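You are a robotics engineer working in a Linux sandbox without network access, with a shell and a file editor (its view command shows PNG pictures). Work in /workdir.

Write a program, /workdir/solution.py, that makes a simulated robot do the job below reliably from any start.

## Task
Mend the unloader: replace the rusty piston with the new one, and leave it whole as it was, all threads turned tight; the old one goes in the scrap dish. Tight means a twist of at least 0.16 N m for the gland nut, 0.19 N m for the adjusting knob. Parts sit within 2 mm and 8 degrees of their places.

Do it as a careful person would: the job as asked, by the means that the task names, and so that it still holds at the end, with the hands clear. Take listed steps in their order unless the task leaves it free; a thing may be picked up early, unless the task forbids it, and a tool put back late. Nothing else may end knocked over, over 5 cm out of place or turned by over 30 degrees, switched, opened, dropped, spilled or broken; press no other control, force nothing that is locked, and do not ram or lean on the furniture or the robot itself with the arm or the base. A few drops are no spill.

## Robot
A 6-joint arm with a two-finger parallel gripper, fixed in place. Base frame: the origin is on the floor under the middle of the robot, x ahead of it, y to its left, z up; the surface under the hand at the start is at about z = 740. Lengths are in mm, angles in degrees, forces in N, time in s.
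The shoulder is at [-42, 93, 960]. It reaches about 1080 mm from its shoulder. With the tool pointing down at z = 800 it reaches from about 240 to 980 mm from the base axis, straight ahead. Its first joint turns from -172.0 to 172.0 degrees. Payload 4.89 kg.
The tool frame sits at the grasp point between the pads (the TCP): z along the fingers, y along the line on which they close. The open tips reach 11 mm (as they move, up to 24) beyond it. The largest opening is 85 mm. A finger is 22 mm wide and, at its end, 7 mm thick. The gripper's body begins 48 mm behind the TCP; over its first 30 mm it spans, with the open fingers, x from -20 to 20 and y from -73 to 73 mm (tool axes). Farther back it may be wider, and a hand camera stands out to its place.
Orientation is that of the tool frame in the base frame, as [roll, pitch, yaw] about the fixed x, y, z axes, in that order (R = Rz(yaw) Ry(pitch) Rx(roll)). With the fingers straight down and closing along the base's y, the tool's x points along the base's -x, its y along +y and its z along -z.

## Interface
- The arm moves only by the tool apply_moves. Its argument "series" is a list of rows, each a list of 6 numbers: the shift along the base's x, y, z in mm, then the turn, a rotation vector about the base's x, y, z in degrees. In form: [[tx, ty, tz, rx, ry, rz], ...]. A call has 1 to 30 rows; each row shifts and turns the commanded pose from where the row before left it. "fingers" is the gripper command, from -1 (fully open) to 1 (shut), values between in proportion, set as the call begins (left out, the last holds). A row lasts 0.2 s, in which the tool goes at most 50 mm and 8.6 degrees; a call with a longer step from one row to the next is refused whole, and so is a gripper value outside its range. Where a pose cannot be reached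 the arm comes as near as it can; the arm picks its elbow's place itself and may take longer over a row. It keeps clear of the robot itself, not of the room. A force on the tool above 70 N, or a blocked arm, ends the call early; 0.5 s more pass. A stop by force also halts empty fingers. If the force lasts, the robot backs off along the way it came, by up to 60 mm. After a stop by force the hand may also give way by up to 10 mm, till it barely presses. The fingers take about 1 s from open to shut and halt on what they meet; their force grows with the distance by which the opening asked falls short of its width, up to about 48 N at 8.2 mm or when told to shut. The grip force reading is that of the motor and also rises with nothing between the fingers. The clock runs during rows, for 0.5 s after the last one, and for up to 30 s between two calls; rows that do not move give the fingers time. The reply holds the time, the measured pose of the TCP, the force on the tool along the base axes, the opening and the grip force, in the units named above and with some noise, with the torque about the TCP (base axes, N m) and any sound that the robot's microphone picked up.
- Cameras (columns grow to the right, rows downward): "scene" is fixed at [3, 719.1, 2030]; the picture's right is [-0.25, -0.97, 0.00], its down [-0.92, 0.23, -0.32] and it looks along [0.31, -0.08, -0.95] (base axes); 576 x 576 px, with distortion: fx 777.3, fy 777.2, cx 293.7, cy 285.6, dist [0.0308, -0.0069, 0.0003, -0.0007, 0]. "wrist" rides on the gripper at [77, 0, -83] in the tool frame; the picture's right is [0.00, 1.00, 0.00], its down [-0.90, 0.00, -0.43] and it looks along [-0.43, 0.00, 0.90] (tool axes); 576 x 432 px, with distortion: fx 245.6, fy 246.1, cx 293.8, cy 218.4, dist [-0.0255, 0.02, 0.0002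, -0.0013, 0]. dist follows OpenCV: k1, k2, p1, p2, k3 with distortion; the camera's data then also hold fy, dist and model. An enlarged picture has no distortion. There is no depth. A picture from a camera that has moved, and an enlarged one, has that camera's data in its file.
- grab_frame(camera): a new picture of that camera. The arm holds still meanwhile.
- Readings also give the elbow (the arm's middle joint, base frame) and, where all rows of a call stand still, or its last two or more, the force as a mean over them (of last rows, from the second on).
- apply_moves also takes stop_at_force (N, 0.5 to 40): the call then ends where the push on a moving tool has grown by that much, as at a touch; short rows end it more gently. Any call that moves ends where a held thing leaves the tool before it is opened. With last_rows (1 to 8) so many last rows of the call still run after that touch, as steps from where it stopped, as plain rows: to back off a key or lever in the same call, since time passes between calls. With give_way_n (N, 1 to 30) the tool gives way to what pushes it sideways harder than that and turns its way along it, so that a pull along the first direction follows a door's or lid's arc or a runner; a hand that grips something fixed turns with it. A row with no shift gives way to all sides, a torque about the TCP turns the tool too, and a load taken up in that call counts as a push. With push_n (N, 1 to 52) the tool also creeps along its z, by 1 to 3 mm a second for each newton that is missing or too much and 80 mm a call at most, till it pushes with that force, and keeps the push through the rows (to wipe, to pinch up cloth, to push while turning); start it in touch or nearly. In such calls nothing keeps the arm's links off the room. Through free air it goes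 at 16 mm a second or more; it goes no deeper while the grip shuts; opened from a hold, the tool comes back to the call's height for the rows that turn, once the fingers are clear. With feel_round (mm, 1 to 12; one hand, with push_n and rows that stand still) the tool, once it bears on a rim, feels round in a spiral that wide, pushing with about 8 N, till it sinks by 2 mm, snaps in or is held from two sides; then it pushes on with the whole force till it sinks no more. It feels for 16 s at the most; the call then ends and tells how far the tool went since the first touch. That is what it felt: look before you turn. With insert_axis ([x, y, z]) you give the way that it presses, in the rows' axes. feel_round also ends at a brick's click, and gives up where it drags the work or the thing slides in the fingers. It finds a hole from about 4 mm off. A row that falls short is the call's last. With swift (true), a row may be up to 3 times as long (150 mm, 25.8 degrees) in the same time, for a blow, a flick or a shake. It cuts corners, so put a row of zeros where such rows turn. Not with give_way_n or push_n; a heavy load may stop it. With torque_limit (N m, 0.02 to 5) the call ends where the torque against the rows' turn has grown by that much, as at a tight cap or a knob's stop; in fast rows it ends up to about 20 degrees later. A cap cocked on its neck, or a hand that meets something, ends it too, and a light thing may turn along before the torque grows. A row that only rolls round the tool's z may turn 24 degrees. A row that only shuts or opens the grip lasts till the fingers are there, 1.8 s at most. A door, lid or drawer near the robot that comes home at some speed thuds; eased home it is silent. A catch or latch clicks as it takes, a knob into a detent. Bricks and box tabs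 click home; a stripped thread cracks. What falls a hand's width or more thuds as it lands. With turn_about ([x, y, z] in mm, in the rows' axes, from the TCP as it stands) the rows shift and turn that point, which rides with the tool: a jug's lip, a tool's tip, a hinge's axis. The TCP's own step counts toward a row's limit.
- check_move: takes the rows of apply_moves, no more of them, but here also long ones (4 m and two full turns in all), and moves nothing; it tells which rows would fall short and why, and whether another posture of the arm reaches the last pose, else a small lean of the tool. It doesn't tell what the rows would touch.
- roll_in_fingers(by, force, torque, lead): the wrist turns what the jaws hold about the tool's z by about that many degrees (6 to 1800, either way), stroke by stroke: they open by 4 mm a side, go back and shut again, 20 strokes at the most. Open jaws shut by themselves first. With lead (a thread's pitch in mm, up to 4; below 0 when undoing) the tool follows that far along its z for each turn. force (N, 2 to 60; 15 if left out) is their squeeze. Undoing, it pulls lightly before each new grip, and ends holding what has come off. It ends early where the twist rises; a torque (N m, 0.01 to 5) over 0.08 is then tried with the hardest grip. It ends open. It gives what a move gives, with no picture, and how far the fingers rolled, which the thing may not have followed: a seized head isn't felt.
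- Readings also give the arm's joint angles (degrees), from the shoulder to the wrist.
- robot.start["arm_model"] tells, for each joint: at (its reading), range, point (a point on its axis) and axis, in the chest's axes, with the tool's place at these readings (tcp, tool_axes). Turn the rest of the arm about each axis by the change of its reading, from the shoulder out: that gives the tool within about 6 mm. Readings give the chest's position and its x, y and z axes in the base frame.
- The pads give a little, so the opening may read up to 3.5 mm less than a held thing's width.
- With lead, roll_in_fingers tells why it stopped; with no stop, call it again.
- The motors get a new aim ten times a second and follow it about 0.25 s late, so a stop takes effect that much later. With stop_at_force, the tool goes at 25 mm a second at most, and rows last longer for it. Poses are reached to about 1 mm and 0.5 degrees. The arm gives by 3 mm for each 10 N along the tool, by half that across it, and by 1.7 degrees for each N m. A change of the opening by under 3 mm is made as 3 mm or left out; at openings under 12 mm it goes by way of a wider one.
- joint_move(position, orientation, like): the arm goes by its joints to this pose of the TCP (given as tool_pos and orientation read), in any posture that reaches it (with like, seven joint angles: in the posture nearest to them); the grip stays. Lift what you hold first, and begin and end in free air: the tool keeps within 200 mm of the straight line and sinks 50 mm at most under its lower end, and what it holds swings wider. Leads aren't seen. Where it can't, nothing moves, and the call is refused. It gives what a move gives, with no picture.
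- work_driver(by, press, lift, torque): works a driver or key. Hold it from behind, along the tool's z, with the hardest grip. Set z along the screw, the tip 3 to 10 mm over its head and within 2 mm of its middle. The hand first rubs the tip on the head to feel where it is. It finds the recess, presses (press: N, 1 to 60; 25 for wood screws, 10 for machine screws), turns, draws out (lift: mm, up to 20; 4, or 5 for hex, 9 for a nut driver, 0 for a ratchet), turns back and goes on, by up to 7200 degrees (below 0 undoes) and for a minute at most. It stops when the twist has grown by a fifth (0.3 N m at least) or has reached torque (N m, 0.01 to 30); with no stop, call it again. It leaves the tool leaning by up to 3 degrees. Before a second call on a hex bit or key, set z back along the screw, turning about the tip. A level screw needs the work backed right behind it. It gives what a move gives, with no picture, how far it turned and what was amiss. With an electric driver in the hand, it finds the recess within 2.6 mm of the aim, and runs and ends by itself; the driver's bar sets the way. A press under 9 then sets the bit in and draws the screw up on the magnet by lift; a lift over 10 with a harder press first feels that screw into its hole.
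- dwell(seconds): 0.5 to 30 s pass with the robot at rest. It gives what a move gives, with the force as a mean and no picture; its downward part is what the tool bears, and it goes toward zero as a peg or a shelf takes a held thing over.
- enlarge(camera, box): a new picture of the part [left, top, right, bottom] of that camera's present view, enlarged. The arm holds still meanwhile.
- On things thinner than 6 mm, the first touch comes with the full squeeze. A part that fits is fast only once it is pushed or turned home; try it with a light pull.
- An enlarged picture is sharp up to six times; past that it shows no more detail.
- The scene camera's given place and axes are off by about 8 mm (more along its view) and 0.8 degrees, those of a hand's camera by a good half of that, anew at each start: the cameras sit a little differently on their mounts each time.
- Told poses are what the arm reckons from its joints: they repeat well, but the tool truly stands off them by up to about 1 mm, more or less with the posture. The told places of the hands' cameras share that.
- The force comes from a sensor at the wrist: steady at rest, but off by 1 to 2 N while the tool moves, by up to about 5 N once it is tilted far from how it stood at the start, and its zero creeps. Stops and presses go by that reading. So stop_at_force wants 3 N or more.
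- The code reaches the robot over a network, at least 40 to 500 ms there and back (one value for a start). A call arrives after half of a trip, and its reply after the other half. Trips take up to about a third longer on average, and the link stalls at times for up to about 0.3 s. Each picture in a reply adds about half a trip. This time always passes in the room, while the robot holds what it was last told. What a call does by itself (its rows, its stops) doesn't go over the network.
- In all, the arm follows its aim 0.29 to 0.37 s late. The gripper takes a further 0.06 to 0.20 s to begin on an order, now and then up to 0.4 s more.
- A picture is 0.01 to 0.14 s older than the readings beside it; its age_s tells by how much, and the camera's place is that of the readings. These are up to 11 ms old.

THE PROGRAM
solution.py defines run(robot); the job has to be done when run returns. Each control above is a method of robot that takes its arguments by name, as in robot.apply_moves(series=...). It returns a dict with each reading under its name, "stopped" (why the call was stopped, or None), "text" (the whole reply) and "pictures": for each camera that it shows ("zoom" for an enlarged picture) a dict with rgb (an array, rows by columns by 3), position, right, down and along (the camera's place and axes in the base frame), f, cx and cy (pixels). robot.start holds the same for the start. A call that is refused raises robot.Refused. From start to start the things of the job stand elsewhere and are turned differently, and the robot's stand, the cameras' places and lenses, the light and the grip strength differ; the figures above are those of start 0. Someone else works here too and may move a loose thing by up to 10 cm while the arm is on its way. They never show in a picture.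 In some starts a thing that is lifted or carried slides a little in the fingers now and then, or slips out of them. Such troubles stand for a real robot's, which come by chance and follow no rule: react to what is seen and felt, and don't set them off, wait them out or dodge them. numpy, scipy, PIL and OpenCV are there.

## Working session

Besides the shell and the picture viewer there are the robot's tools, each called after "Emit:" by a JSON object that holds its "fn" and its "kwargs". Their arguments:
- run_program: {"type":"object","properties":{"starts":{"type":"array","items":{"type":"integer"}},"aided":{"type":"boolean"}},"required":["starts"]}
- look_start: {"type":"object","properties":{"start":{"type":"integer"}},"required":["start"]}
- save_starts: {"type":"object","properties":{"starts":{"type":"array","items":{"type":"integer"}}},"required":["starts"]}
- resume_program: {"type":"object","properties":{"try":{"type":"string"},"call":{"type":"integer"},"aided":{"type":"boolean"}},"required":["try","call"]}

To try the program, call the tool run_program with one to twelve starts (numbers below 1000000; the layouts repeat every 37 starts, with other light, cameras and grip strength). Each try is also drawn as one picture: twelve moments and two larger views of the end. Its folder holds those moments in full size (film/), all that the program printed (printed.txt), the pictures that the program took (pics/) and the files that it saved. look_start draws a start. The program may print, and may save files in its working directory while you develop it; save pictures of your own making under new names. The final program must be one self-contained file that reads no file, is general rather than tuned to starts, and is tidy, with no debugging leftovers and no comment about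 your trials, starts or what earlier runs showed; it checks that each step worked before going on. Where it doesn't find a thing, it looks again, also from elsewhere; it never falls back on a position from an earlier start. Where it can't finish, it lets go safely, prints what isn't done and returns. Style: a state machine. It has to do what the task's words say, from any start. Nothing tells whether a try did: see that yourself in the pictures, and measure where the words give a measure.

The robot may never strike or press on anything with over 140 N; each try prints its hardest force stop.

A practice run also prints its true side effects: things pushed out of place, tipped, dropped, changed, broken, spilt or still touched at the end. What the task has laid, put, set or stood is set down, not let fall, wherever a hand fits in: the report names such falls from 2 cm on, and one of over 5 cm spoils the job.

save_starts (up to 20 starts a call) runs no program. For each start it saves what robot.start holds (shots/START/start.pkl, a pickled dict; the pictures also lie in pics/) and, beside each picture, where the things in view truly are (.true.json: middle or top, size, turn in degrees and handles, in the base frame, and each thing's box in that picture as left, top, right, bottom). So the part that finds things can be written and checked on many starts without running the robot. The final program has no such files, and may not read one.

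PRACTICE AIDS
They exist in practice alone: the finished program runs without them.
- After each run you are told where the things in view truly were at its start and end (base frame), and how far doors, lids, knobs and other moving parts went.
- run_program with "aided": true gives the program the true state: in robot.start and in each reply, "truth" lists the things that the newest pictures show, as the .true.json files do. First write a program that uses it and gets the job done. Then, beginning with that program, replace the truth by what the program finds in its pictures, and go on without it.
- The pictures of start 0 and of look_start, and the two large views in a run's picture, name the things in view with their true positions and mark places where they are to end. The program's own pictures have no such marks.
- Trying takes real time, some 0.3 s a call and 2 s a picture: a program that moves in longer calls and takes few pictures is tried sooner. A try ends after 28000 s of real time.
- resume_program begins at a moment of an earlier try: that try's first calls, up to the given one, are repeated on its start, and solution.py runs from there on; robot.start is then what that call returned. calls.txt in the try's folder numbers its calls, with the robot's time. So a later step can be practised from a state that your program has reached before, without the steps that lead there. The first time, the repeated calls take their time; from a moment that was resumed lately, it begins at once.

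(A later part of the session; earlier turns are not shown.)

```bash
cd /workdir; cat src/15_parts.py src/20_arm.py
```

```text
# ---------------------------------------------------------------------------------- the valve's parts

BODY_TOP = 82.0
STEM_TOP = 150.0
KNOB_TOP = 156.0
PITCH = 1.5
DISC_RADIUS = 13.0      # the red disc on the knob
DISC_PROUD = 0.8        # how far it shows above the knob's top
PLATE_TOP = 8.0         # the plate that the valve is bolted to
HOLDER_FLOOR = 3.0      # the new piston stands head down in a holder
HOLDER_TOP = 22.0
DISH_HALF = (70.0, 45.0)
DISH_FLOOR = 4.0
DISH_RIM = 25.0


@dataclass
class Colour:
    """A range of one channel of View.tint against the bench's, and the least share of a part that shows it."""
    channel: int
    least: float = -math.inf
    most: float = math.inf
    share: float = 0.33


BLACK, RUSTY, BRIGHT = Colour(0, most=-0.55), Colour(1, least=0.14), Colour(1, -0.45, 0.1)
GREY, BLUE, BRASS = Colour(2, -0.12, 0.42), Colour(2, least=0.45), Colour(2, most=-0.18, share=0.08)


@dataclass(eq=False)
class Part:
    name: str
    shape: Shape
    colour: Colour
    match: float            # least edge score that counts as seeing it
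    width: float            # between the pads
    grip: float             # height on the part that the pads aim at
    bite: float             # how far the fingertips pass that height
    seat: float             # height of its foot in the whole valve
    rim: float              # height at which its foot is caught if it misses
    play: float = 1.8       # how far off the axis it still goes on
    thread: float = 0.0     # length of its thread
    twist: float = 0.0      # torque that it is tightened to, N m
    reversible: bool = False
    pose: Pose = None       # None while it is in the hand or lost
    trail: tuple = ()       # places to look first if it is lost
    found: bool = False     # its pose comes from a search and is not sure yet

    def middle(self, pose):
        return pose.point(self.shape.height / 2)

    def ways(self, pose):
        """The poses that are the same thing as this one."""
        flipped = pose.turned(pose.axes[:, 0] * 180, self.shape.height / 2)
        return [pose, flipped] if self.reversible else [pose]

    def hull(self, pose):
        """Points round each segment of the part: segments x points x 3."""
        ring = np.array([level(angle) for angle in range(0, 360, 20)])
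        ends = [np.vstack([ring * radius + UP * low, ring * radius + UP * high])
                for low, high, radius in self.shape.segments]
        return pose.foot + np.array(ends) @ pose.axes.T

    @property
    def lying_lean(self):
        """Its lean when it lies on its side."""
        taper = self.shape.segments[0][2] - self.shape.segments[-1][2] if self.shape.hexagon < 0 else 0.0
        return 90 + math.degrees(math.atan2(taper, 0.75 * self.shape.height))

    @property
    def steady_lean(self):
        """The lean up to which it comes to stand when it is let go."""
        return 0.6 * math.degrees(math.atan2(self.shape.segments[0][2], self.shape.height / 2))

    def span(self, pose):
        """Its lowest and highest z."""
        z = np.append(self.hull(pose)[..., 2], [pose.foot[2], pose.point(self.shape.height)[2]])
        return z.min(), z.max()


def make_parts():
    """The parts over the piston in the order in which they come off, the rusty piston and the new one."""
    def washer(name, seat):
        return Part(name, Shape(9, ((0.2, 8.8, 12.9),), bore=5.1), GREY, 0.24, width=26, grip=4.5, bite=3,
                    seat=seat, rim=STEM_TOP, reversible=True)

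    def piston(name, colour):
        return Part(name, Shape(95, ((0, 20.5, 7.5), (20.5, 93.8, 4.5)), rings=((95, 2.9),)), colour, 0.18,
                    width=9, grip=77, bite=12, seat=55, rim=BODY_TOP)

    knob = Part("adjusting knob", Shape(86, ((0.5, 50, 23.2), (50, 83.4, 24.8)), rings=((86 + DISC_PROUD, DISC_RADIUS),)),
                BLACK, 0.15, width=50, grip=68, bite=25, seat=70, rim=BODY_TOP, play=1.0, thread=6.0, twist=0.28)
    spring = Part("valve spring", Shape(30, ((1.8, 28.4, 10.6),), coil=True), BLUE, 0.16, width=22, grip=15, bite=11,
                  seat=105, rim=STEM_TOP, reversible=True)
    nut = Part("gland nut", Shape(19, ((0, 5.6, 7.4), (5.6, 19, 15.5)), bore=4.85, hexagon=1), BRASS, 0.22,
               width=27, grip=12, bite=5, seat=77, rim=STEM_TOP, thread=4.5, twist=0.24)
    return ([knob, washer("top washer", 135), spring, washer("lower washer", 96), nut],
            piston("rusty piston", RUSTY), piston("new piston", BRIGHT))


# ---------------------------------------------------------------------------------- the arm

TILTS = (-35.0, 55.0)   # tilts at which camera and hand stay off the bench
WRIST_BACK = 242.0      # from the TCP back to the wrist
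WRIST_OUT = 100.0       # from the forearm's end out to the wrist
WRIST_ASIDE = 134.0     # from the arm's plane to the wrist
ARM_LENGTH = 810.0      # upper arm and forearm, not quite stretched


class Setback(Exception):
    """A step went wrong in a way that calls for another try."""


class Failure(Exception):
    """The job cannot go on."""


def attitude(yaw, tilt=0.0):
    """Tool axes: fingers down, camera towards the heading yaw; a tilt swings the fingers that way."""
    return turn(UP * yaw) @ turn([180.0, 0.0, 0.0]) @ turn([0.0, tilt, 0.0])


def fingertip(opening):
    """How far the fingertips reach beyond the TCP."""
    return float(np.interp(opening, (0, 26, 50, 70, 85), (23.8, 23.6, 21.3, 16.6, 10.5)))


def finger_depth(opening, tilt):
    """How far the lowest corner of the fingers is under the TCP."""
    return fingertip(opening) * math.cos(math.radians(tilt)) + 11 * abs(math.sin(math.radians(tilt)))


def hand_balls(opening):
    """The fingers and the rest of the hand as (x, y, z, radius) balls in the tool frame."""
    tip, half = fingertip(opening), opening / 2
    side = [(x, half + 3.5, tip - back, 3.5) for x in (-7.5, 0, 7.5) for back in (3.5, 11, 19)]
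    side += [(x, half + 9, tip - 28, 9) for x in (-4, 4)] + [(0, half + 15, tip - 45, 14)]
    rest = [(0, half / 2 + 37, -36, 17), (0, 55, -56, 19), (0, 22, -70, 24)]
    body = [(0, 0, z, 42) for z in (-95, -130, -170)] + [(77, 0, -90, 30), (50, 0, -105, 25), (0, 0, -WRIST_BACK, 62)]

    def both(balls):
        return [(x, sign * y, z, radius) for x, y, z, radius in balls for sign in (-1, 1)]
    return np.array(both(side)), np.array(both(rest) + body)


class Arm:
    """Turns goals into rows. It keeps the commanded pose, from which the rows count."""

    def __init__(self, robot):
        self.robot, self.reading = robot, robot.start
        start = robot.start
        chest_axes = np.array(start["chest axes"]).T
        self.shoulder = np.array(start["chest position"]) + chest_axes @ start["arm_model"]["point"][0]
        self.aim, self.aim_axes = self.position, self.axes
        self.yaw, self.tilt = self.near_home(self.aim, heading(self.axes[:, 0])), 0.0
        self.load = None        # width of what is being carried
        self.mount = np.zeros(6)
        self.lens = start["pictures"]["wrist"]
        told = View(self.lens)
        self.camera = (self.axes.T @ (told.eye - self.position), self.axes.T @ told.axes)

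    @property
    def position(self):
        return np.array(self.reading["tool_pos"], float)

    @property
    def axes(self):
        return Rotation.from_euler("xyz", self.reading["orientation"], degrees=True).as_matrix()

    @property
    def opening(self):
        return self.reading["gripper_width"]

    def home(self, point):
        """The yaw that has the camera towards the robot, and the last joint in the middle of its range."""
        return heading(point - self.shoulder) + 180.0

    def near_home(self, point, yaw):
        return self.home(point) + wrap(yaw - self.home(point))

    def overreach(self, point, axes):
        """How much too far out this pose is; below zero if there is reach to spare."""
        wrist = point - axes[:, 2] * WRIST_BACK
        pitch = math.atan2(-axes[:, 2] @ level(self.home(wrist)), -axes[2, 2])
        out = math.sqrt(max(apart(wrist, self.shoulder) ** 2 - WRIST_ASIDE ** 2, 0)) - WRIST_OUT * math.cos(pitch)
        up = wrist[2] - self.shoulder[2] - WRIST_OUT * math.sin(pitch)
        return out - math.sqrt(max(ARM_LENGTH ** 2 - up ** 2, 0))

    def stretch(self, point, axes):
        """By how much this pose is beyond easy reach."""
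        return max(0.0, self.overreach(point, axes) + 35, 260 - apart(point - axes[:, 2] * WRIST_BACK, self.shoulder))

    def drawn_in(self, waypoint):
        """The waypoint, moved towards the robot as far as it takes to reach it."""
        point = np.array(waypoint[:3])
        excess = max(0.0, self.overreach(point, attitude(*waypoint[3:])))
        return np.array([*(point + level(self.home(point)) * excess), *waypoint[3:]])

    def rows(self, path):
        """Rows through these (x, y, z, yaw, tilt) waypoints."""
        poses = [(self.aim, self.aim_axes)] + [(point[:3], attitude(*point[3:])) for point in path]
        return [[*map(float, p - p0), *map(float, Rotation.from_matrix(r @ r0.T).as_rotvec(degrees=True))]
                for (p0, r0), (p, r) in zip(poses, poses[1:])]

    def follow(self, path, **options):
        """Runs through the waypoints. Returns False if the arm was stopped on the way."""
        for first in range(0, len(path), 30):
            chunk, start = np.array(path[first:first + 30]), self.aim
            self.reading = self.robot.apply_moves(series=self.rows(chunk), **options)
            short = "out of reach" in self.reading["text"]
            stopped = short or self.reading["stopped"]
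            if not stopped:
                self.aim, (self.yaw, self.tilt) = chunk[-1, :3], chunk[-1, 3:]
                self.aim_axes = attitude(self.yaw, self.tilt)
            elif "stop_at_force" in options and not short and "measured" not in stopped:
                way = (chunk[-1, :3] - start) / max(np.linalg.norm(chunk[-1, :3] - start), 1e-6)
                self.aim = start + way * ((self.position - start) @ way)
                self.aim_axes = attitude(self.yaw, self.tilt)
            else:
                self.aim, self.aim_axes = self.position, self.axes
                middle = (self.yaw + chunk[-1, 3]) / 2
                self.yaw = middle + wrap(heading(self.axes[:, 1]) + 90 - middle)
                self.tilt = math.degrees(math.atan2(self.axes[:, 2] @ level(self.yaw), -self.axes[2, 2]))
            if self.load and self.opening < self.load - 5:
                self.load = None
                raise Setback("it slipped out of the fingers")
            if stopped:
                return False
        return True

    def move(self, to=None, yaw=None, tilt=None, step=30.0, spin=8.0, rest=1, **options):
        """A straight move in rows of at most step mm and spin degrees, and rest rows at its end."""
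        start = np.array([*self.aim, self.yaw, self.tilt])
        end = np.array([*(self.aim if to is None else to), self.yaw if yaw is None else yaw,
                        self.tilt if tilt is None else tilt])
        count = math.ceil(max(1, np.linalg.norm((end - start)[:3]) / step, np.linalg.norm((end - start)[3:]) / spin))
        return self.follow([*np.linspace(start, end, count + 1)[1:], *[end] * rest], **options)

    def rise(self, by, **options):
        return self.move(self.aim + UP * by, **options)

    def climb(self, z, step=30.0, **options):
        """Rises to this z, if it is lower, as straight as the arm's reach allows."""
        heights = np.linspace(self.aim[2], z, 1 + math.ceil(max(z - self.aim[2], 0) / step))[1:]
        path = [self.drawn_in([*self.aim[:2], height, self.yaw, self.tilt]) for height in heights]
        return self.follow(path + path[-1:], **options)

    def roll(self, yaw, by=0.0, spin=20.0, **options):
        """Turns the upright tool about its own axis, rising by so much meanwhile."""
        if abs(self.tilt) > 1.5:
            self.move(tilt=0.0, rest=0)
        return self.move(self.aim + UP * by, yaw, 0.0, spin=spin, **options)

    def fingers(self, opening):
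        self.move(fingers=float(np.clip(1 - opening / 42.5, -1, 1)))

    def route(self, to, yaw, tilt, height):
        """Waypoints to a pose: up to the height, round the robot's base, and down."""
        def polar(point, z, *angles):
            return np.array([self.home(point), apart(point, self.shoulder), z, *angles])

        corners = [polar(self.aim, z, self.yaw, self.tilt) for z in (self.aim[2], max(self.aim[2], height))]
        corners += [polar(to, z, yaw, tilt) for z in (max(to[2], height), to[2])]
        path = []
        for a, b in zip(corners, corners[1:]):
            length = math.hypot(math.radians(b[0] - a[0]) * max(a[1], b[1]), *(b - a)[1:3])
            count = math.ceil(max(length / 33, np.linalg.norm((b - a)[3:]) / 7.5) - 0.01)
            path += [self.drawn_in([*(self.shoulder - level(home) * radius)[:2], *rest])
                     for home, radius, *rest in np.linspace(a, b, count + 1)[1:]]
        return path + [np.array([*to, yaw, tilt])]

    def can_reach(self, to, yaw, tilt, height):
        if self.overreach(to, attitude(yaw, tilt)) > 5:
            return False
        path = self.route(to, yaw, tilt, height)
        path = path[::-1][::math.ceil(len(path) / 30)][::-1]
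        return not self.robot.check_move(series=self.rows(path)).get("would fall short")

    def travel(self, to, yaw, tilt, height):
        """Goes to a pose, crossing at this height or more and coming down with care."""
        low = to[2] < height - 1
        above = self.drawn_in([*to[:2], height, yaw, tilt])[:3] if low else to
        there = self.follow(self.route(above, yaw, tilt, height)) and (not low or self.move(to, step=5.0, stop_at_force=10))
        if not there or np.linalg.norm(self.position - to) > 6:
            raise Setback("the arm did not get where it was sent")
        self.aim = self.aim + 0.3 * (self.position - self.aim)
        drift = Rotation.from_matrix(self.axes @ self.aim_axes.T).as_rotvec(degrees=True)
        self.aim_axes = turn(0.3 * drift) @ self.aim_axes

    def touch(self, z, force=3.0, slow=5.0, beyond=6.0):
        """Sinks towards a contact expected at this z of the TCP. Returns True once something is felt."""
        if self.aim[2] > z + slow + 1:
            if not self.move(at_height(self.aim, z + slow), step=4.0, rest=0, stop_at_force=force + 2):
                return True
        return not self.move(at_height(self.aim, min(z, self.aim[2]) - beyond), step=1.2, rest=0, stop_at_force=force)

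    def press(self, z, force, beyond=6.0):
        """Like touch, but pushes again for as long as that gets it further. Returns True if it is held up."""
        last = math.inf
        while last - self.position[2] > 0.8:
            last = self.position[2]
            if not self.touch(z, force, 4.0, beyond):
                return False
        return True

    def feel_round(self):
        """Pushes down on a rim and feels round for the hole in it."""
        self.move(rest=4, push_n=8, feel_round=3, insert_axis=[0, 0, -1])
        self.aim = self.position

    def frame(self):
        return View(self.robot.grab_frame(camera="wrist")["pictures"]["wrist"], self.mount)

    def zoom_picture(self, point, half):
        """An enlarged wrist picture that covers half mm each way round this point."""
        right, down, along = (self.axes @ self.camera[1]).T
        view = View({**self.lens, "position": self.position + self.axes @ self.camera[0],
                     "right": right, "down": down, "along": along}, self.mount)
        size = np.array(view.rgb.shape[1::-1], float)
        box = size * np.clip(2 * half * view.scale(point) / size[1], 1 / 6, 1)
        corner = np.clip(view.project(point) - box / 2, 0, size - box)
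        return self.robot.enlarge(camera="wrist", box=[int(v) for v in (*corner, *(corner + box))])["pictures"]["zoom"]

    def zoom(self, point, half):
        return View(self.zoom_picture(point, half), self.mount)
```

```bash
cd /workdir; cat src/10_vision.py src/30_scene.py; cat dev/build.sh dev/drop.py dev/mkdrop.py dev/sum.py
```

```text
"""Mends the unloader valve: strips it, scraps the rusty piston, fits the new one and rebuilds it.

Lengths are in mm and angles in degrees. Heights of the valve's parts count from the bench top.
"""
import copy
import itertools
import math
from dataclasses import dataclass
from enum import Enum, auto
from typing import NamedTuple

import cv2
import numpy as np
from scipy.optimize import least_squares, minimize
from scipy.spatial.transform import Rotation

UP = np.array([0.0, 0.0, 1.0])


# ---------------------------------------------------------------------------------- geometry

def wrap(angle):
    return (angle + 180.0) % 360.0 - 180.0


def level(angle):
    """The horizontal unit vector with this heading."""
    return np.array([math.cos(math.radians(angle)), math.sin(math.radians(angle)), 0.0])


def heading(vector):
    return math.degrees(math.atan2(vector[1], vector[0]))


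def at_height(point, z):
    return np.array([point[0], point[1], z], float)


def apart(a, b):
    """Horizontal distance between points."""
    return np.linalg.norm(np.asarray(a)[..., :2] - np.asarray(b)[..., :2], axis=-1)


def turn(vector):
    return Rotation.from_rotvec(vector, degrees=True).as_matrix()


def grid(*axes):
    """All sums of offsets along the given (direction, offsets) axes."""
    return np.array([sum(steps) for steps in itertools.product(
        *[np.outer(offsets, direction) for direction, offsets in axes])])


def around(reach, step):
    count = round(reach / step)
    return np.arange(-count, count + 1) * float(step)


@dataclass
class Pose:
    """Where a part is: the middle of its foot, and its axes (the third runs from foot to top)."""
    foot: np.ndarray
    axes: np.ndarray

    @staticmethod
    def upright(foot):
        return Pose(np.array(foot, float), np.eye(3))

    @property
    def axis(self):
        return self.axes[:, 2]

    @property
    def lean(self):
        return math.degrees(math.acos(np.clip(self.axis[2], -1.0, 1.0)))

    def point(self, height):
        return self.foot + self.axis * height

    def shifted(self, shift):
        return Pose(self.foot + shift, self.axes)

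    def turned(self, vector, height):
        """Turned about the point of its axis at this height."""
        axes = turn(vector) @ self.axes
        return Pose(self.point(height) - axes[:, 2] * height, axes)


@dataclass
class Shape:
    """A turned part: (bottom, top, radius) segments less their chamfers, of which one may be a hexagon,
    a bore right through, and (height, radius) rings that show on it. A coil fills its outline only roughly."""
    height: float
    segments: tuple
    bore: float = 0.0
    rings: tuple = ()
    hexagon: int = -1
    coil: bool = False

    @property
    def radius(self):
        return max(segment[2] for segment in self.segments)

    @property
    def size(self):
        return math.hypot(self.height / 2, self.radius)

    def contains(self, points):
        radial, z = np.hypot(points[..., 0], points[..., 1]), points[..., 2]
        inside = np.zeros(z.shape, bool)
        for i, (low, high, radius) in enumerate(self.segments):
            if i == self.hexagon:
                phase = np.arctan2(points[..., 1], points[..., 0]) % (math.pi / 3) - math.pi / 6
                radius = radius * math.cos(math.pi / 6) / np.cos(phase)
            inside |= (z > low + 0.05) & (z < high - 0.05) & (radial < radius - 0.15)
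        return inside & (radial > self.bore + 0.15 if self.bore else True)

    def outline(self, eye, above):
        """The short lines (starts, ends) of the edges seen from an eye in the part's own frame."""
        def loop(z, radius, corners):
            angles = np.linspace(0, 2 * math.pi, corners + 1)
            return np.column_stack([radius * np.cos(angles), radius * np.sin(angles), np.full(corners + 1, z)])

        def split(a, b):
            return np.linspace(a, b, 2 + int(np.linalg.norm(b - a) / 3))

        lines = [loop(z, radius, 24) for z, radius in self.rings]
        if self.bore:
            lines += [loop(z, self.bore, 18) for z in (self.segments[0][0], self.segments[-1][1])]
        for i, (low, high, radius) in enumerate(self.segments):
            if i == self.hexagon:
                bottom, top = loop(low, radius, 6), loop(high, radius, 6)
                for k in range(6):
                    lines += [split(bottom[k], bottom[k + 1]), split(top[k], top[k + 1]), split(bottom[k], top[k])]
                continue
            lines += [loop(z, radius, int(12 + 1.5 * radius)) for z in (low, high)]
            if math.hypot(eye[0], eye[1]) > radius:
                spread = math.degrees(math.acos(radius / math.hypot(eye[0], eye[1])))
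                for side in (-1, 1):
                    rim = level(heading(eye) + side * spread) * radius
                    lines.append(split(rim + UP * low, rim + UP * high))
        starts, ends = np.vstack([line[:-1] for line in lines]), np.vstack([line[1:] for line in lines])
        sight = (eye - starts) / np.linalg.norm(eye - starts, axis=1)[:, None]
        path = starts[:, None] + sight[:, None] * np.geomspace(0.6, 2 * self.size, 22)[:, None]
        seen = ~self.contains(path).any(axis=1) & (starts[:, 2] >= above)
        return starts[seen], ends[seen]


# ---------------------------------------------------------------------------------- pictures

class View:
    """A picture with its camera; mount is the camera's error (shift, turn) in its own axes."""

    def __init__(self, picture, mount=(0.0,) * 6):
        self.rgb = np.asarray(picture["rgb"], np.float32)
        told = Rotation.from_matrix(np.column_stack([picture[k] for k in ("right", "down", "along")])).as_matrix()
        self.eye = np.array(picture["position"], float) + told @ np.array(mount[:3])
        self.axes = told @ turn(mount[3:])
        self.focal = np.array([picture["f"], picture.get("fy", picture["f"])], float)
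        self.centre = np.array([picture["cx"], picture["cy"]], float)
        self.dist = np.array(picture.get("dist", np.zeros(5)), float)
        self.fields = {}

    def project(self, points):
        local = (np.asarray(points) - self.eye) @ self.axes
        xy = local[..., :2] / np.maximum(local[..., 2:], 1.0)
        if self.dist.any():
            k1, k2, p1, p2, k3 = self.dist
            x, y = xy[..., 0], xy[..., 1]
            r2 = np.minimum(x * x + y * y, 4.0)
            gain = 1 + r2 * (k1 + r2 * (k2 + r2 * k3))
            xy = np.stack([x * gain + 2 * p1 * x * y + p2 * (r2 + 2 * x * x),
                           y * gain + 2 * p2 * x * y + p1 * (r2 + 2 * y * y)], axis=-1)
        return xy * self.focal + self.centre

    def rays(self, pixels):
        xy = (np.asarray(pixels, float).reshape(-1, 1, 2) - self.centre) / self.focal
        xy = cv2.undistortPoints(xy, np.eye(3), self.dist)[:, 0]
        return np.column_stack([xy, np.ones(len(xy))]) @ self.axes.T

    def on_plane(self, pixels, z):
        rays = self.rays(pixels)
        return self.eye + rays * ((z - self.eye[2]) / rays[:, 2:])

    def scale(self, point):
        """Pixels to the millimetre at this point."""
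        return self.focal[0] / max((point - self.eye) @ self.axes[:, 2], 1.0)

    def sample(self, image, points):
        """An image of this view at a 2-D array of points; zero outside the picture."""
        pixels = self.project(points).astype(np.float32)
        return cv2.remap(image, pixels[..., 0], pixels[..., 1], cv2.INTER_LINEAR)

    def cover(self, hulls):
        """A mask of the pixels that these groups of points enclose."""
        mask = np.zeros(self.rgb.shape[:2], np.uint8)
        for points in hulls:
            cv2.fillConvexPoly(mask, cv2.convexHull(self.project(points).astype(np.int32)), 1)
        return mask

    def tint(self, blur=1.0):
        """Per pixel: log brightness, redness and blueness. The last two hardly change in shadow."""
        logs = np.log(cv2.GaussianBlur(self.rgb, (0, 0), blur) + 4.0)
        return np.dstack([logs[..., 1], logs[..., 0] - logs[..., 1], logs[..., 2] - logs[..., 1]])

    def painted(self, mask):
        """This view with only a mask in it."""
        view = copy.copy(self)
        view.rgb, view.fields = np.dstack([mask * np.float32(24)] * 3), {}
        return view

    def edges(self, blur):
        """Sharp edges as (cos, sin) of twice their normal's angle, spread over blur pixels."""
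        if not self.fields:
            logs = np.log(cv2.GaussianBlur(self.rgb, (0, 0), 1.3) + 16.0)
            gx, gy = (cv2.Sobel(logs, cv2.CV_32F, *order, scale=0.125) for order in ((1, 0), (0, 1)))
            field = np.dstack([(gx * gx - gy * gy).sum(axis=2), 2 * (gx * gy).sum(axis=2)])
            strength = np.sqrt(np.linalg.norm(field, axis=2, keepdims=True)) + 1e-6
            self.fields[0] = field / (strength * (strength + 0.04))
        blur = max(0.5, round(2 * blur) / 2)
        if blur not in self.fields:
            narrow, wide = (cv2.GaussianBlur(self.fields[0], (0, 0), s) for s in (blur, 2 * blur + 6))
            self.fields[blur] = (narrow - wide) * math.hypot(1.0, blur / 2.5)
        return self.fields[blur]


class Matcher:
    """Fits a shape's edges to one or more views. Edges lower than above on the part are left out."""

    def __init__(self, views, shape, above=-1.0):
        self.views, self.shape, self.above = views, shape, above

    def scores(self, pose, shifts, blur):
        total = np.zeros(len(shifts))
        for view in self.views:
            starts, ends = (pose.foot + p @ pose.axes.T
                            for p in self.shape.outline((view.eye - pose.foot) @ pose.axes, self.above))
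            dx, dy = (view.project(ends) - view.project(starts)).T
            length = np.hypot(dx, dy) + 1e-6
            normals = np.column_stack([dy * dy - dx * dx, -2 * dx * dy]) / (length * length.sum())[:, None]
            field = view.edges(blur * view.scale(pose.point(self.shape.height / 2)))
            total += np.einsum("spk,pk->s", view.sample(field, (starts + ends) / 2 + shifts[:, None]), normals)
        return total / len(self.views)

    def scan(self, poses, shifts, blur):
        """The best shift of each pose, best first."""
        found = []
        for pose in poses:
            scores = self.scores(pose, shifts, blur)
            found.append((scores.max(), pose.shifted(shifts[scores.argmax()])))
        return [pose for _, pose in sorted(found, key=lambda item: -item[0])]

    def polish(self, pose, slides, turns, blur):
        """Climbs to the best fit along the given directions and about the given axes: (score, pose)."""
        slides, turns = np.reshape(slides, (-1, 3)), np.reshape(turns, (-1, 3))
        degrees = math.degrees(1.0 / self.shape.size)

        def moved(x):
            spin = x[len(slides):] @ turns * degrees
            return pose.shifted(x[:len(slides)] @ slides).turned(spin, self.shape.height / 2)

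        x = np.zeros(len(slides) + len(turns))
        for width in (blur, 0.6 if self.shape.coil else 0.15):
            result = minimize(lambda v: -self.scores(moved(v), np.zeros((1, 3)), width)[0], x, method="Nelder-Mead",
                              options={"initial_simplex": np.vstack([x, x + np.eye(len(x)) * (width + 0.2)]),
                                       "xatol": width / 4, "fatol": 1.0, "maxfev": 40 * len(x)})
            x = result.x
        return -result.fun, moved(x)

    def spins(self, pose, step):
        """The pose at each turn about its own axis that makes a difference."""
        angles = np.arange(0, 60, step) if self.shape.hexagon >= 0 else [0]
        return [pose.turned(pose.axis * angle, 0) for angle in angles]

    def fit(self, poses, shifts, slides, turns, blur=0.6, keep=3):
        """Scans the poses and shifts, then polishes the best few: (score, pose)."""
        best = self.scan([spun for pose in poses for spun in self.spins(pose, 12)], shifts, blur)[:keep]
        own = self.shape.hexagon >= 0 and len(turns) < 3
        return max((self.polish(pose, slides, list(turns) + [pose.axis] * own, blur) for pose in best),
                   key=lambda item: item[0])


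# ---------------------------------------------------------------------------------- the knob's disc

def red_discs(view):
    """The red discs with a dark ring round them, each as its rim in pixels."""
    rgb = cv2.GaussianBlur(view.rgb, (0, 0), 0.7)
    redness = (rgb[..., 0] - rgb[..., 1:].max(axis=2)) / (rgb[..., 0] + 20)
    angles = np.linspace(0, 2 * math.pi, 48, endpoint=False)
    rims = []
    for contour in cv2.findContours((redness > 0.38).astype(np.uint8), cv2.RETR_LIST, cv2.CHAIN_APPROX_NONE)[0]:
        if cv2.contourArea(contour) < 30 or len(contour) < 12:
            continue
        centre, (a, b), angle = cv2.fitEllipse(contour)
        if min(a, b) < 0.5 * max(a, b) or abs(cv2.contourArea(contour) / (math.pi * a * b / 4) - 1) > 0.12:
            continue
        spokes = np.column_stack([(a + 1) * np.cos(angles), (b + 1) * np.sin(angles)]) @ turn(UP * angle)[:2, :2].T / 2
        steps = np.linspace(0.6, 1.4, 81)
        pixels = (centre + spokes[:, None] * steps[:, None]).astype(np.float32)
        seen = cv2.remap(rgb, pixels[..., 0], pixels[..., 1], cv2.INTER_LINEAR)
        red = seen[..., 0] - seen[..., 1]
        inner, outer = red[:, :20].mean(axis=1, keepdims=True), red[:, -10:].mean(axis=1, keepdims=True)
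        ring = seen[:, -5:, 0].mean(axis=1) / seen[:, :20, 0].mean(axis=1)
        if np.percentile(ring, 75) < 0.7:
            reach = steps[0] + 0.01 * (np.clip((red - outer) / np.maximum(inner - outer, 1), 0, 1) > 0.5).sum(axis=1)
            rims.append(centre + spokes * (reach[:, None] - 0.005))
    return rims


def disc_place(view, rim):
    """Where a level disc of the knob's size would be if it made this rim, and how unround it would be."""
    points = view.on_plane(rim, view.eye[2] - 100.0)
    centre = points.mean(axis=0)
    radii = apart(points, centre)
    return view.eye + (centre - view.eye) * DISC_RADIUS / radii.mean(), radii.std() / radii.mean()


def calibrate(pictures, rims, disc):
    """The wrist camera's mount error, the disc's place at the given height, and the misfit in mm."""
    def misfit(x):
        errors = [apart(View(picture, x[:6]).on_plane(rim, disc[2]), x[6:]) - DISC_RADIUS
                  for picture, rim in zip(pictures, rims)]
        return np.concatenate(errors + [x[:3] / 10, x[3:6]])

    result = least_squares(misfit, [0.0] * 6 + list(disc[:2]), loss="soft_l1", f_scale=0.5, diff_step=1e-6)
    return result.x[:6], at_height(result.x[6:], disc[2]), np.abs(result.fun[:-6]).mean()


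# ---------------------------------------------------------------------------------- the bench

def kernel(inner, outer):
    """Rewards a filled inner mask and a void in the rest of the outer one."""
    band = outer & ~inner
    return (inner / inner.sum() - band / band.sum()).astype(np.float32)


class Bench:
    """A map of the bench top round the valve, made from the survey's views."""

    CELL = 2.0
    REACH = 440.0

    def __init__(self, valve, views):
        self.valve, self.z = valve, valve[2]
        x, y = np.meshgrid(around(self.REACH, self.CELL), around(self.REACH, self.CELL))
        self.cells = valve + np.dstack([x, y, np.zeros_like(x)])
        self.colour = np.zeros(3)
        near = (np.hypot(x, y) > 80) & (np.hypot(x, y) < 170)
        tints = np.vstack([self.chart(view)[near] for view in views])
        tints = tints[tints[:, 0] > 3.5]
        self.colour = np.median(tints, axis=0)
        for _ in range(3):
            self.colour = np.median(tints[np.linalg.norm((tints - self.colour)[:, 1:], axis=1) < 0.1], axis=0)
        self.before = [self.chart(view, 8) for view in views]
        bare = np.any([self.bare(self.chart(view)) for view in views], axis=0).astype(np.uint8)
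        patches = cv2.connectedComponents(cv2.morphologyEx(cv2.medianBlur(bare, 5), cv2.MORPH_OPEN, np.ones((7, 7), np.uint8)))[1]
        self.free = (np.isin(patches, patches[near]) & (patches > 0)).astype(np.uint8)

    def chart(self, view, height=0.0):
        """A view's tint against the bench's, cell by cell at this height."""
        return view.sample(view.tint(), self.cells + UP * height) - self.colour.astype(np.float32)

    @staticmethod
    def visible(chart):
        """Neither outside the picture nor behind the black hand."""
        return cv2.erode((chart[..., 0] > -1.15).astype(np.uint8), np.ones((3, 3), np.uint8)) > 0

    @staticmethod
    def bare(tint):
        return (np.linalg.norm(tint[..., 1:], axis=-1) < 0.13) & (tint[..., 0] > -1.25)

    def mean(self, charts, values):
        """The mean of one value per chart, over the charts that show each cell."""
        seen = np.array([self.visible(chart) for chart in charts])
        return ((seen * np.array(values)).sum(axis=0) / np.maximum(seen.sum(axis=0), 1)).astype(np.float32)

    def room(self):
        """Each cell's distance from all that is not bare bench."""
        return cv2.distanceTransform(np.pad(self.free, 1), cv2.DIST_L2, 5)[1:-1, 1:-1] * self.CELL

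    def block(self, point, radius):
        self.free[apart(self.cells, point) < radius] = 0

    def clutter(self):
        """Points along the edges of all that is not bare bench."""
        edge = (self.free == 0) & (cv2.dilate(self.free, np.ones((9, 9), np.uint8)) > 0)
        return self.cells[::4, ::4][edge[::4, ::4]]

    def offsets(self, reach):
        return np.meshgrid(around(reach, self.CELL), around(reach, self.CELL))

    def peaks(self, image, least, spacing, count):
        """The places of the highest peaks of a map."""
        image, found = image.copy(), []
        while len(found) < count and image.max() > least:
            found.append(self.cells[np.unravel_index(image.argmax(), image.shape)])
            image[apart(self.cells, found[-1]) < spacing] = 0
        return found

    def find_dish(self, views):
        """The middle and heading of the yellow scrap dish, or None."""
        charts = [self.chart(view, 0.75 * DISH_RIM) for view in views]
        yellow = self.mean(charts, [np.where(chart[..., 2] < -0.3, 0.5, -0.5) for chart in charts])
        x, y = self.offsets(DISH_HALF[0] + 34)
        best = (0.55, None)
        for angle in range(0, 180, 3):
            c, s, _ = level(angle)
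            beyond = np.maximum(abs(x * c + y * s) - DISH_HALF[0], abs(y * c - x * s) - DISH_HALF[1])
            fit = cv2.filter2D(yellow, -1, kernel(beyond < 1, beyond < 15), borderType=cv2.BORDER_CONSTANT)
            if fit.max() > best[0]:
                best = (fit.max(), (self.cells[np.unravel_index(fit.argmax(), fit.shape)], angle))
        return best[1]

    def grey_blocks(self, views):
        """Places that look like the new piston's holder."""
        charts = [self.chart(view, 0.7 * HOLDER_TOP) for view in views]
        grey = self.mean(charts, [(chart[..., 2] > 0.13) & (chart[..., 2] < 0.5) for chart in charts])
        radius = np.hypot(*self.offsets(50))
        return self.peaks(cv2.filter2D(grey, -1, kernel(radius < 20, (radius < 20) | (abs(radius - 42) < 8))),
                          0.1, 40, 6)

    def changes(self, views, known, radius, dish):
        """Places of about this radius that changed since the survey, whose poses these views repeat.
        The known things, each given by points round it, are left out."""
        values, window = [], np.ones((3, 3), np.uint8)
        for view, before in zip(views, self.before):
            now = self.chart(view, 8)
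            now -= np.median((now - before)[self.bare(before) & self.visible(before)], axis=0)
            change = np.maximum(0, np.maximum(now - cv2.dilate(before, window), cv2.erode(before, window) - now))
            value = (np.clip((np.linalg.norm(change[..., 1:], axis=2) - 0.03) / 0.12, 0, 1)
                     + 0.4 * np.clip(change[..., 0] - 0.15, 0, 1))
            hidden = view.sample(cv2.dilate(view.cover(known), np.ones((7, 7), np.uint8)), self.cells + UP * 8)
            values.append(value * (hidden == 0))
        change = cv2.GaussianBlur(self.mean(self.before, values), (0, 0), 0.7 * radius / self.CELL)
        near_free = cv2.distanceTransform(1 - self.free, cv2.DIST_L2, 5) * self.CELL < 25
        return self.peaks(change * (near_free | (apart(self.cells, self.valve) < 90) | (apart(self.cells, dish) < 90)),
                          0.015, 25 + radius, 6)
#!/bin/bash
# build.sh final | dev [extra.py]
cd /workdir; cat src/[0-9]*.py > solution.py
if [ "$1" != final ]; then python3 - "$2" <<'P'
import sys
h=open('dev/hook.py').read()
open('solution.py','a').write(h.replace('#EXTRA',open(sys.argv[1]).read() if sys.argv[1] else ''))
P
fi
python3 -c "import ast;ast.parse(open('solution.py').read())" && wc -l solution.py

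_plan = {}
_follow = Arm.follow
def _dropping(self, path, **o):
    job = SPY.job
    if job is not None and self.load and job.steps:
        if not _plan:
            rng = np.random.default_rng(int(abs(SPY.start['tool_pos'][0]) * 10) + 4)
            for i in range(12): _plan[i] = (i in [0, 1, 2, 3, 4, 5, 6, 7, 8, 9, 10, 11] and rng.random() < 0.55, 'LIFT' if rng.random() < 0.65 else 'GOAL', rng.uniform(0.5, 1.0))
        i = 12 - len(job.steps); on, when, frac = _plan[i]
        if on and len(path) > 3 and (SPY.state == 'LIFT') == (when == 'LIFT') and ('stop_at_force' not in o or when == 'LIFT'):
            _plan[i] = (False, when, frac)
            _follow(self, path[:max(1, int(frac * (len(path) - 1)))])
            w, self.load = self.load, None
            self.fingers(min(85, w + 14)); self.fingers(max(0, w - 10))
            L('DROP', job.step, when, self.position - job.site.valve)
            raise Setback('it slipped out of the fingers')
    return _follow(self, path, **o)
Arm.follow = _dropping
import sys
# mkdrop.py salt p [steps...]
salt,p=sys.argv[1:3]; steps=[int(s) for s in sys.argv[3:]] or list(range(12))
open('/workdir/dev/drop.py','w').write(f'''
_plan = {{}}
_follow = Arm.follow
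def _dropping(self, path, **o):
    job = SPY.job
    if job is not None and self.load and job.steps:
        if not _plan:
            rng = np.random.default_rng(int(abs(SPY.start['tool_pos'][0]) * 10) + {salt})
            for i in range(12): _plan[i] = (i in {steps} and rng.random() < {p}, 'LIFT' if rng.random() < 0.65 else 'GOAL', rng.uniform(0.5, 1.0))
        i = 12 - len(job.steps); on, when, frac = _plan[i]
        if on and len(path) > 3 and (SPY.state == 'LIFT') == (when == 'LIFT') and ('stop_at_force' not in o or when == 'LIFT'):
            _plan[i] = (False, when, frac)
            _follow(self, path[:max(1, int(frac * (len(path) - 1)))])
            w, self.load = self.load, None
            self.fingers(min(85, w + 14)); self.fingers(max(0, w - 10))
            L('DROP', job.step, when, self.position - job.site.valve)
            raise Setback('it slipped out of the fingers')
    return _follow(self, path, **o)
Arm.follow = _dropping
''')
import sys,re,glob
for f in sorted(glob.glob(f'/workdir/runs/{sys.argv[1]}_*/log.txt')):
    L=open(f).read().split('\n'); print('#',f.split('/')[-2])
    st=''
    for i,l in enumerate(L):
        if l.startswith('=='): st=l[3:].split(' n=')[0]
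        if l.startswith('PRINT Setback') or l.startswith('DROP'): print('  ',re.sub(' +',' ',l)[:110])
        elif re.search('sound|crack|thud|click',l): print('   SOUND',st,'|',l.split('g=')[1][:100])
        elif l.startswith('HELD') and 'moved [0. 0. 0.]' not in l: print('  ',re.sub(' +',' ',l)[:130])
    # calls per FIT, final twists
    idx=[i for i,l in enumerate(L) if l.startswith('==')]+[len(L)]
    out=[]
    for a,b in zip(idx,idx[1:]):
        if L[a].startswith('== FIT'): out.append(str(sum(l.startswith('  ') for l in L[a:b])))
        if L[a].startswith('== TIGHTEN'):
            T=[float(m.group(1)) for l in L[a:b] for m in [re.search(r' T=(\S+)',l)] if m]
            out.append(f'T{max(T):.2f}')
    print('   fit calls',' '.join(out))
```

Emit:
{"fn": "run_program", "kwargs": {"starts": [0,18,19,6,2,3], "aided": true}}

```text
start 0: the program ran to its end; ended at 1192 s after 476 calls; force stops 0; side effects: none; picture: runs/027_start0/film.png
truly, at the start (base frame, mm): new piston middle [495.0, 595.0, 790.0], turned -90.0 degrees; adjusting knob middle [455.0, 730.0, 853.0], turned -90.0 degrees; scrap top [304.0, 699.0, 744.0], turned 103.0 degrees; swivel castor middle [389.0, 386.0, 790.0], turned -90.0 degrees; green nozzle middle [341.0, 389.0, 757.0], turned -90.0 degrees; yellow nozzle middle [341.0, 343.0, 757.0], turned -90.0 degrees; height spacer middle [389.0, 343.0, 764.0], turned -90.0 degrees; quick coupler middle [389.0, 297.0, 775.0], turned -90.0 degrees; jet strainer middle [341.0, 297.0, 756.0], turned -90.0 degrees; quick coupler middle [389.0, 251.0, 775.0], turned -90.0 degrees; jet strainer middle [341.0, 251.0, 756.0], turned -90.0 degrees; scrap dish middle [304.0, 699.0, 752.0], turned 103.0 degrees
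truly, at the end (base frame, mm): new piston middle [495.0, 595.0, 790.0], turned -90.0 degrees; spring washer middle [471.0, 470.0, 744.0], turned -150.0 degrees; valve spring middle [554.0, 482.0, 755.0], turned -110.0 degrees; spring washer middle [410.0, 602.0, 744.0], turned -92.0 degrees; gland nut middle [567.0, 542.0, 749.0], turned 92.0 degrees; adjusting knob middle [401.0, 527.0, 783.0], turned -77.0 degrees; rusty piston middle [296.0, 700.0, 747.0], turned -18.0 degrees; scrap top [302.0, 449.0, 754.0], turned 68.0 degrees; scrap dish middle [300.0, 450.0, 762.0], turned 68.0 degrees; swivel castor middle [389.0, 386.0, 790.0], turned -90.0 degrees; green nozzle middle [341.0, 388.0, 757.0], turned -89.0 degrees; yellow nozzle middle [341.0, 343.0, 757.0], turned -90.0 degrees; height spacer middle [389.0, 343.0, 764.0], turned -90.0 degrees
truly, parts that move: service kit box right front ear turns from 90 (shut) to 0 (open) degrees: -0 at the start, -0 to -0 on the way, -0 at the end; service kit box right side turns from 90 (shut) to 0 (open) degrees: 0 at the start, 0 to 0 on the way, 0 at the end
Cannot go on: the scrap dish was not found.
Not done: scrap the rusty piston; fit the new piston; fit the gland nut; fit the lower was

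start 18: the program ran to its end; ended at 1223 s after 466 calls; force stops 0; side effects: none; picture: runs/027_start18/film.png
truly, at the start (base frame, mm): new piston middle [495.0, 545.0, 790.0], turned -90.0 degrees; adjusting knob middle [455.0, 680.0, 853.0], turned -90.0 degrees; scrap top [319.0, 550.0, 744.0], turned -107.0 degrees
truly, at the end (base frame, mm): new piston middle [551.0, 651.0, 747.0], turned -103.0 degrees; spring washer middle [494.0, 432.0, 744.0], turned -105.0 degrees; valve spring middle [579.0, 444.0, 755.0], turned -109.0 degrees; spring washer middle [422.0, 468.0, 744.0], turned -98.0 degrees; gland nut middle [555.0, 612.0, 749.0], turned -24.0 degrees; adjusting knob middle [314.0, 721.0, 783.0], turned 166.0 degrees; rusty piston middle [318.0, 550.0, 750.0], turned -15.0 degrees; scrap top [319.0, 550.0, 744.0], turned -107.0 degrees; scrap dish middle [319.0, 550.0, 752.0], turned -107.0 degrees; swivel castor middle [389.0, 336.0, 790.0], turned -90.0 degrees; green nozzle middle [341.0, 339.0, 757.0], turned -90.0 degrees; height spacer middle [389.0, 293.0, 764.0], turned -90.0 degrees; yellow nozzle middle [341.0, 293.0, 757.0], turned -90.0 degrees; quick coupler middle [389.0, 247.0, 775.0], turned -90.0 degrees; jet strainer middle [341.0, 247.0, 756.0], turned -90.0 degrees; quick coupler middle [389.0, 201.0, 775.0], turned -90.0 degrees
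truly, parts that move: service kit box right front ear turns from 90 (shut) to 0 (open) degrees: -0 at the start, -0 to -0 on the way, -0 at the end; service kit box right side turns from 90 (shut) to 0 (open) degrees: 0 at the start, 0 to 0 on the way, 0 at the end
Cannot go on: too many tries to fit the new piston.
Not done: fit the new piston; fit the gland nut; fit the lower washer; fit the valve sprin

start 19: the program ran to its end; ended at 1951 s after 881 calls; force stops 0; side effects: none; picture: runs/027_start19/film.png
truly, at the start (base frame, mm): new piston middle [495.0, 595.0, 790.0], turned -90.0 degrees; adjusting knob middle [455.0, 730.0, 853.0], turned -90.0 degrees; scrap top [447.0, 513.0, 744.0], turned -176.0 degrees; swivel castor middle [389.0, 386.0, 790.0], turned -90.0 degrees; green nozzle middle [341.0, 389.0, 757.0], turned -90.0 degrees; yellow nozzle middle [341.0, 343.0, 757.0], turned -90.0 degrees; height spacer middle [389.0, 343.0, 764.0], turned -90.0 degrees; quick coupler middle [389.0, 297.0, 775.0], turned -90.0 degrees; jet strainer middle [341.0, 297.0, 756.0], turned -90.0 degrees; quick coupler middle [389.0, 251.0, 775.0], turned -90.0 degrees; jet strainer middle [341.0, 251.0, 756.0], turned -90.0 degrees; scrap dish middle [447.0, 513.0, 752.0], turned -176.0 degrees
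truly, at the end (base frame, mm): adjusting knob middle [455.0, 730.0, 853.0], turned 97.0 degrees; rusty piston middle [449.0, 514.0, 750.0], turned 96.0 degrees; scrap top [446.0, 513.0, 744.0], turned -175.0 degrees; swivel castor middle [389.0, 386.0, 790.0], turned -90.0 degrees; scrap dish middle [446.0, 513.0, 752.0], turned -175.0 degrees; green nozzle middle [341.0, 389.0, 757.0], turned -90.0 degrees; height spacer middle [389.0, 343.0, 764.0], turned -90.0 degrees; quick coupler middle [389.0, 297.0, 775.0], turned -90.0 degrees; yellow nozzle middle [341.0, 343.0, 757.0], turned -90.0 degrees; jet strainer middle [341.0, 297.0, 756.0], turned -90.0 degrees; quick coupler middle [389.0, 251.0, 775.0], turned -90.0 degrees; spray bar middle [522.0, 195.0, 777.0], turned -90.0 degrees
The unloader is mended.

start 6: the program ran to its end; ended at 1362 s after 543 calls; force stops 0; side effects: none; picture: runs/027_start6/film.png
truly, at the start (base frame, mm): new piston middle [495.0, -545.0, 790.0], turned 180.0 degrees; adjusting knob middle [630.0, -505.0, 853.0], turned 180.0 degrees; scrap top [495.0, -397.0, 744.0], turned -180.0 degrees; swivel castor middle [286.0, -439.0, 790.0], turned 180.0 degrees; quick coupler middle [197.0, -439.0, 775.0], turned 180.0 degrees; height spacer middle [243.0, -439.0, 764.0], turned 180.0 degrees; quick coupler middle [151.0, -439.0, 775.0], turned 180.0 degrees; yellow nozzle middle [243.0, -391.0, 757.0], turned 180.0 degrees; green nozzle middle [289.0, -391.0, 757.0], turned 180.0 degrees; jet strainer middle [197.0, -391.0, 756.0], turned 180.0 degrees; jet strainer middle [151.0, -391.0, 756.0], turned 180.0 degrees; spray bar middle [95.0, -572.0, 777.0], turned 180.0 degrees; broom leaflet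 middle [95.0, -754.0, 873.0], turned 180.0 degrees; scrap dish middle [495.0, -397.0, 752.0], turned -180.0 degrees
truly, at the end (base frame, mm): new piston middle [630.0, -505.0, 843.0], turned -151.0 degrees; spring washer middle [754.0, -405.0, 744.0], turned 159.0 degrees; valve spring middle [562.0, -609.0, 755.0], turned 127.0 degrees; spring washer middle [754.0, -333.0, 744.0], turned -156.0 degrees; gland nut middle [602.0, -694.0, 754.0], turned 93.0 degrees; adjusting knob middle [670.0, -357.0, 783.0], turned -44.0 degrees; rusty piston middle [492.0, -398.0, 750.0], turned -85.0 degrees; scrap top [495.0, -397.0, 744.0], turned -180.0 degrees; swivel castor middle [286.0, -439.0, 790.0], turned 180.0 degrees; scrap dish middle [495.0, -397.0, 752.0], turned -180.0 degrees; green nozzle middle [289.0, -391.0, 757.0], turned 180.0 degrees; height spacer middle [243.0, -439.0, 764.0], turned 180.0 degrees; yellow nozzle middle [243.0, -391.0, 757.0], turned 180.0 degrees; quick coupler middle [197.0, -439.0, 775.0], turned 180.0 degrees; jet strainer middle [197.0, -391.0, 756.0], turned 180.0 degrees; quick coupler middle [151.0, -439.0, 775.0], turned 180.0 degrees
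truly, parts that move: service kit box right front ear turns from 90 (shut) to 0 (open) degrees: -0 at the start, -0 to -0 on the way, -0 at the end; service kit box right side turns from 90 (shut) to 0 (open) degrees: 0 at the start, 0 to 0 on the way, 0 at the end; service kit box wall top turns from 90 (shut) to 0 (open) degrees: -0 at the start, -0 to -0 on the way, -0 at the end; service kit box front wall turns from 90 (shut) to 0 (open) degrees: -0 at the start, -0 to -0 on the way, -0 at the end; service kit box inner wall turns from 90 (shut) to 0 (open) degrees: 0 at the start, 0 to 0 on the way, 0 at the end; service kit box right lid wing turns from 90 (shut) to 0 (open) degrees: 0 at the start, 0 to 0 on the way, 0 at the end
Cannot go on: the gland nut was not found.
Not done: fit the gland nut; fit the lower washer; fit the valve spring; fit the top washe

start 2: the program ran to its end; ended at 1223 s after 583 calls; force stops 0; side effects: none; picture: runs/027_start2/film.png
truly, at the start (base frame, mm): new piston middle [495.0, 595.0, 790.0], turned -90.0 degrees; adjusting knob middle [455.0, 730.0, 853.0], turned -90.0 degrees; scrap top [474.0, 496.0, 744.0], turned -149.0 degrees; swivel castor middle [389.0, 386.0, 790.0], turned -90.0 degrees; height spacer middle [389.0, 343.0, 764.0], turned -90.0 degrees; quick coupler middle [389.0, 297.0, 775.0], turned -90.0 degrees; green nozzle middle [341.0, 389.0, 757.0], turned -90.0 degrees; yellow nozzle middle [341.0, 343.0, 757.0], turned -90.0 degrees; quick coupler middle [389.0, 251.0, 775.0], turned -90.0 degrees; jet strainer middle [341.0, 297.0, 756.0], turned -90.0 degrees; scrap dish middle [474.0, 496.0, 752.0], turned -149.0 degrees; jet strainer middle [341.0, 251.0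, 756.0], turned -90.0 degrees; spray bar middle [522.0, 195.0, 777.0], turned -90.0 degrees
truly, at the end (base frame, mm): adjusting knob middle [455.0, 730.0, 853.0], turned 52.0 degrees; rusty piston middle [477.0, 497.0, 750.0], turned 114.0 degrees; scrap top [474.0, 496.0, 744.0], turned -149.0 degrees; swivel castor middle [389.0, 386.0, 790.0], turned -90.0 degrees; scrap dish middle [474.0, 496.0, 752.0], turned -149.0 degrees; height spacer middle [389.0, 343.0, 764.0], turned -90.0 degrees; green nozzle middle [341.0, 389.0, 757.0], turned -90.0 degrees; quick coupler middle [389.0, 297.0, 775.0], turned -90.0 degrees; yellow nozzle middle [341.0, 343.0, 757.0], turned -90.0 degrees; quick coupler middle [389.0, 251.0, 775.0], turned -90.0 degrees; jet strainer middle [341.0, 297.0, 756.0], turned -90.0 degrees; jet strainer middle [341.0, 251.0, 756.0], turned -90.0 degrees; spray bar middle [522.0, 195.0, 777.0], turned -90.0 degrees; broom leaflet middle [704.0, 195.0, 873.0], turned -90.0 degrees
The unloader is mended.

start 3: the program ran to its end; ended at 1295 s after 626 calls; force stops 0; side effects: none; picture: runs/027_start3/film.png
truly, at the start (base frame, mm): new piston middle [545.0, -545.0, 790.0], turned 180.0 degrees; adjusting knob middle [680.0, -505.0, 853.0], turned 180.0 degrees; scrap top [480.0, -403.0, 744.0], turned 175.0 degrees; swivel castor middle [336.0, -439.0, 790.0], turned -180.0 degrees; green nozzle middle [339.0, -391.0, 757.0], turned -180.0 degrees; yellow nozzle middle [293.0, -391.0, 757.0], turned -180.0 degrees; jet strainer middle [247.0, -391.0, 756.0], turned 180.0 degrees; quick coupler middle [247.0, -439.0, 775.0], turned -180.0 degrees; height spacer middle [293.0, -439.0, 764.0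], turned -180.0 degrees; scrap dish middle [480.0, -403.0, 752.0], turned 175.0 degrees; jet strainer middle [201.0, -391.0, 756.0], turned 180.0 degrees; quick coupler middle [201.0, -439.0, 775.0], turned 180.0 degrees
truly, at the end (base frame, mm): adjusting knob middle [680.0, -505.0, 853.0], turned 177.0 degrees; rusty piston middle [476.0, -402.0, 750.0], turned -93.0 degrees; scrap top [480.0, -403.0, 744.0], turned 175.0 degrees; swivel castor middle [336.0, -439.0, 790.0], turned -180.0 degrees; scrap dish middle [480.0, -403.0, 752.0], turned 175.0 degrees; green nozzle middle [339.0, -391.0, 757.0], turned -180.0 degrees; height spacer middle [293.0, -439.0, 764.0], turned -180.0 degrees; yellow nozzle middle [293.0, -391.0, 757.0], turned -180.0 degrees; quick coupler middle [247.0, -439.0, 775.0], turned -180.0 degrees; jet strainer middle [247.0, -391.0, 756.0], turned 180.0 degrees; quick coupler middle [201.0, -439.0, 775.0], turned 180.0 degrees; valve leaflet middle [604.0, -708.0, 873.0], turned 169.0 degrees
truly, parts that move: service kit box right front ear turns from 90 (shut) to 0 (open) degrees: -0 at the start, -0 to -0 on the way, -0 at the end; service kit box right side turns from 90 (shut) to 0 (open) degrees: 0 at the start, 0 to 0 on the way, 0 at the end; service kit box right back ear turns from 90 (shut) to 0 (open) degrees: 0 at the start, 0 to 0 on the way, 0 at the end
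The unloader is mended.
```

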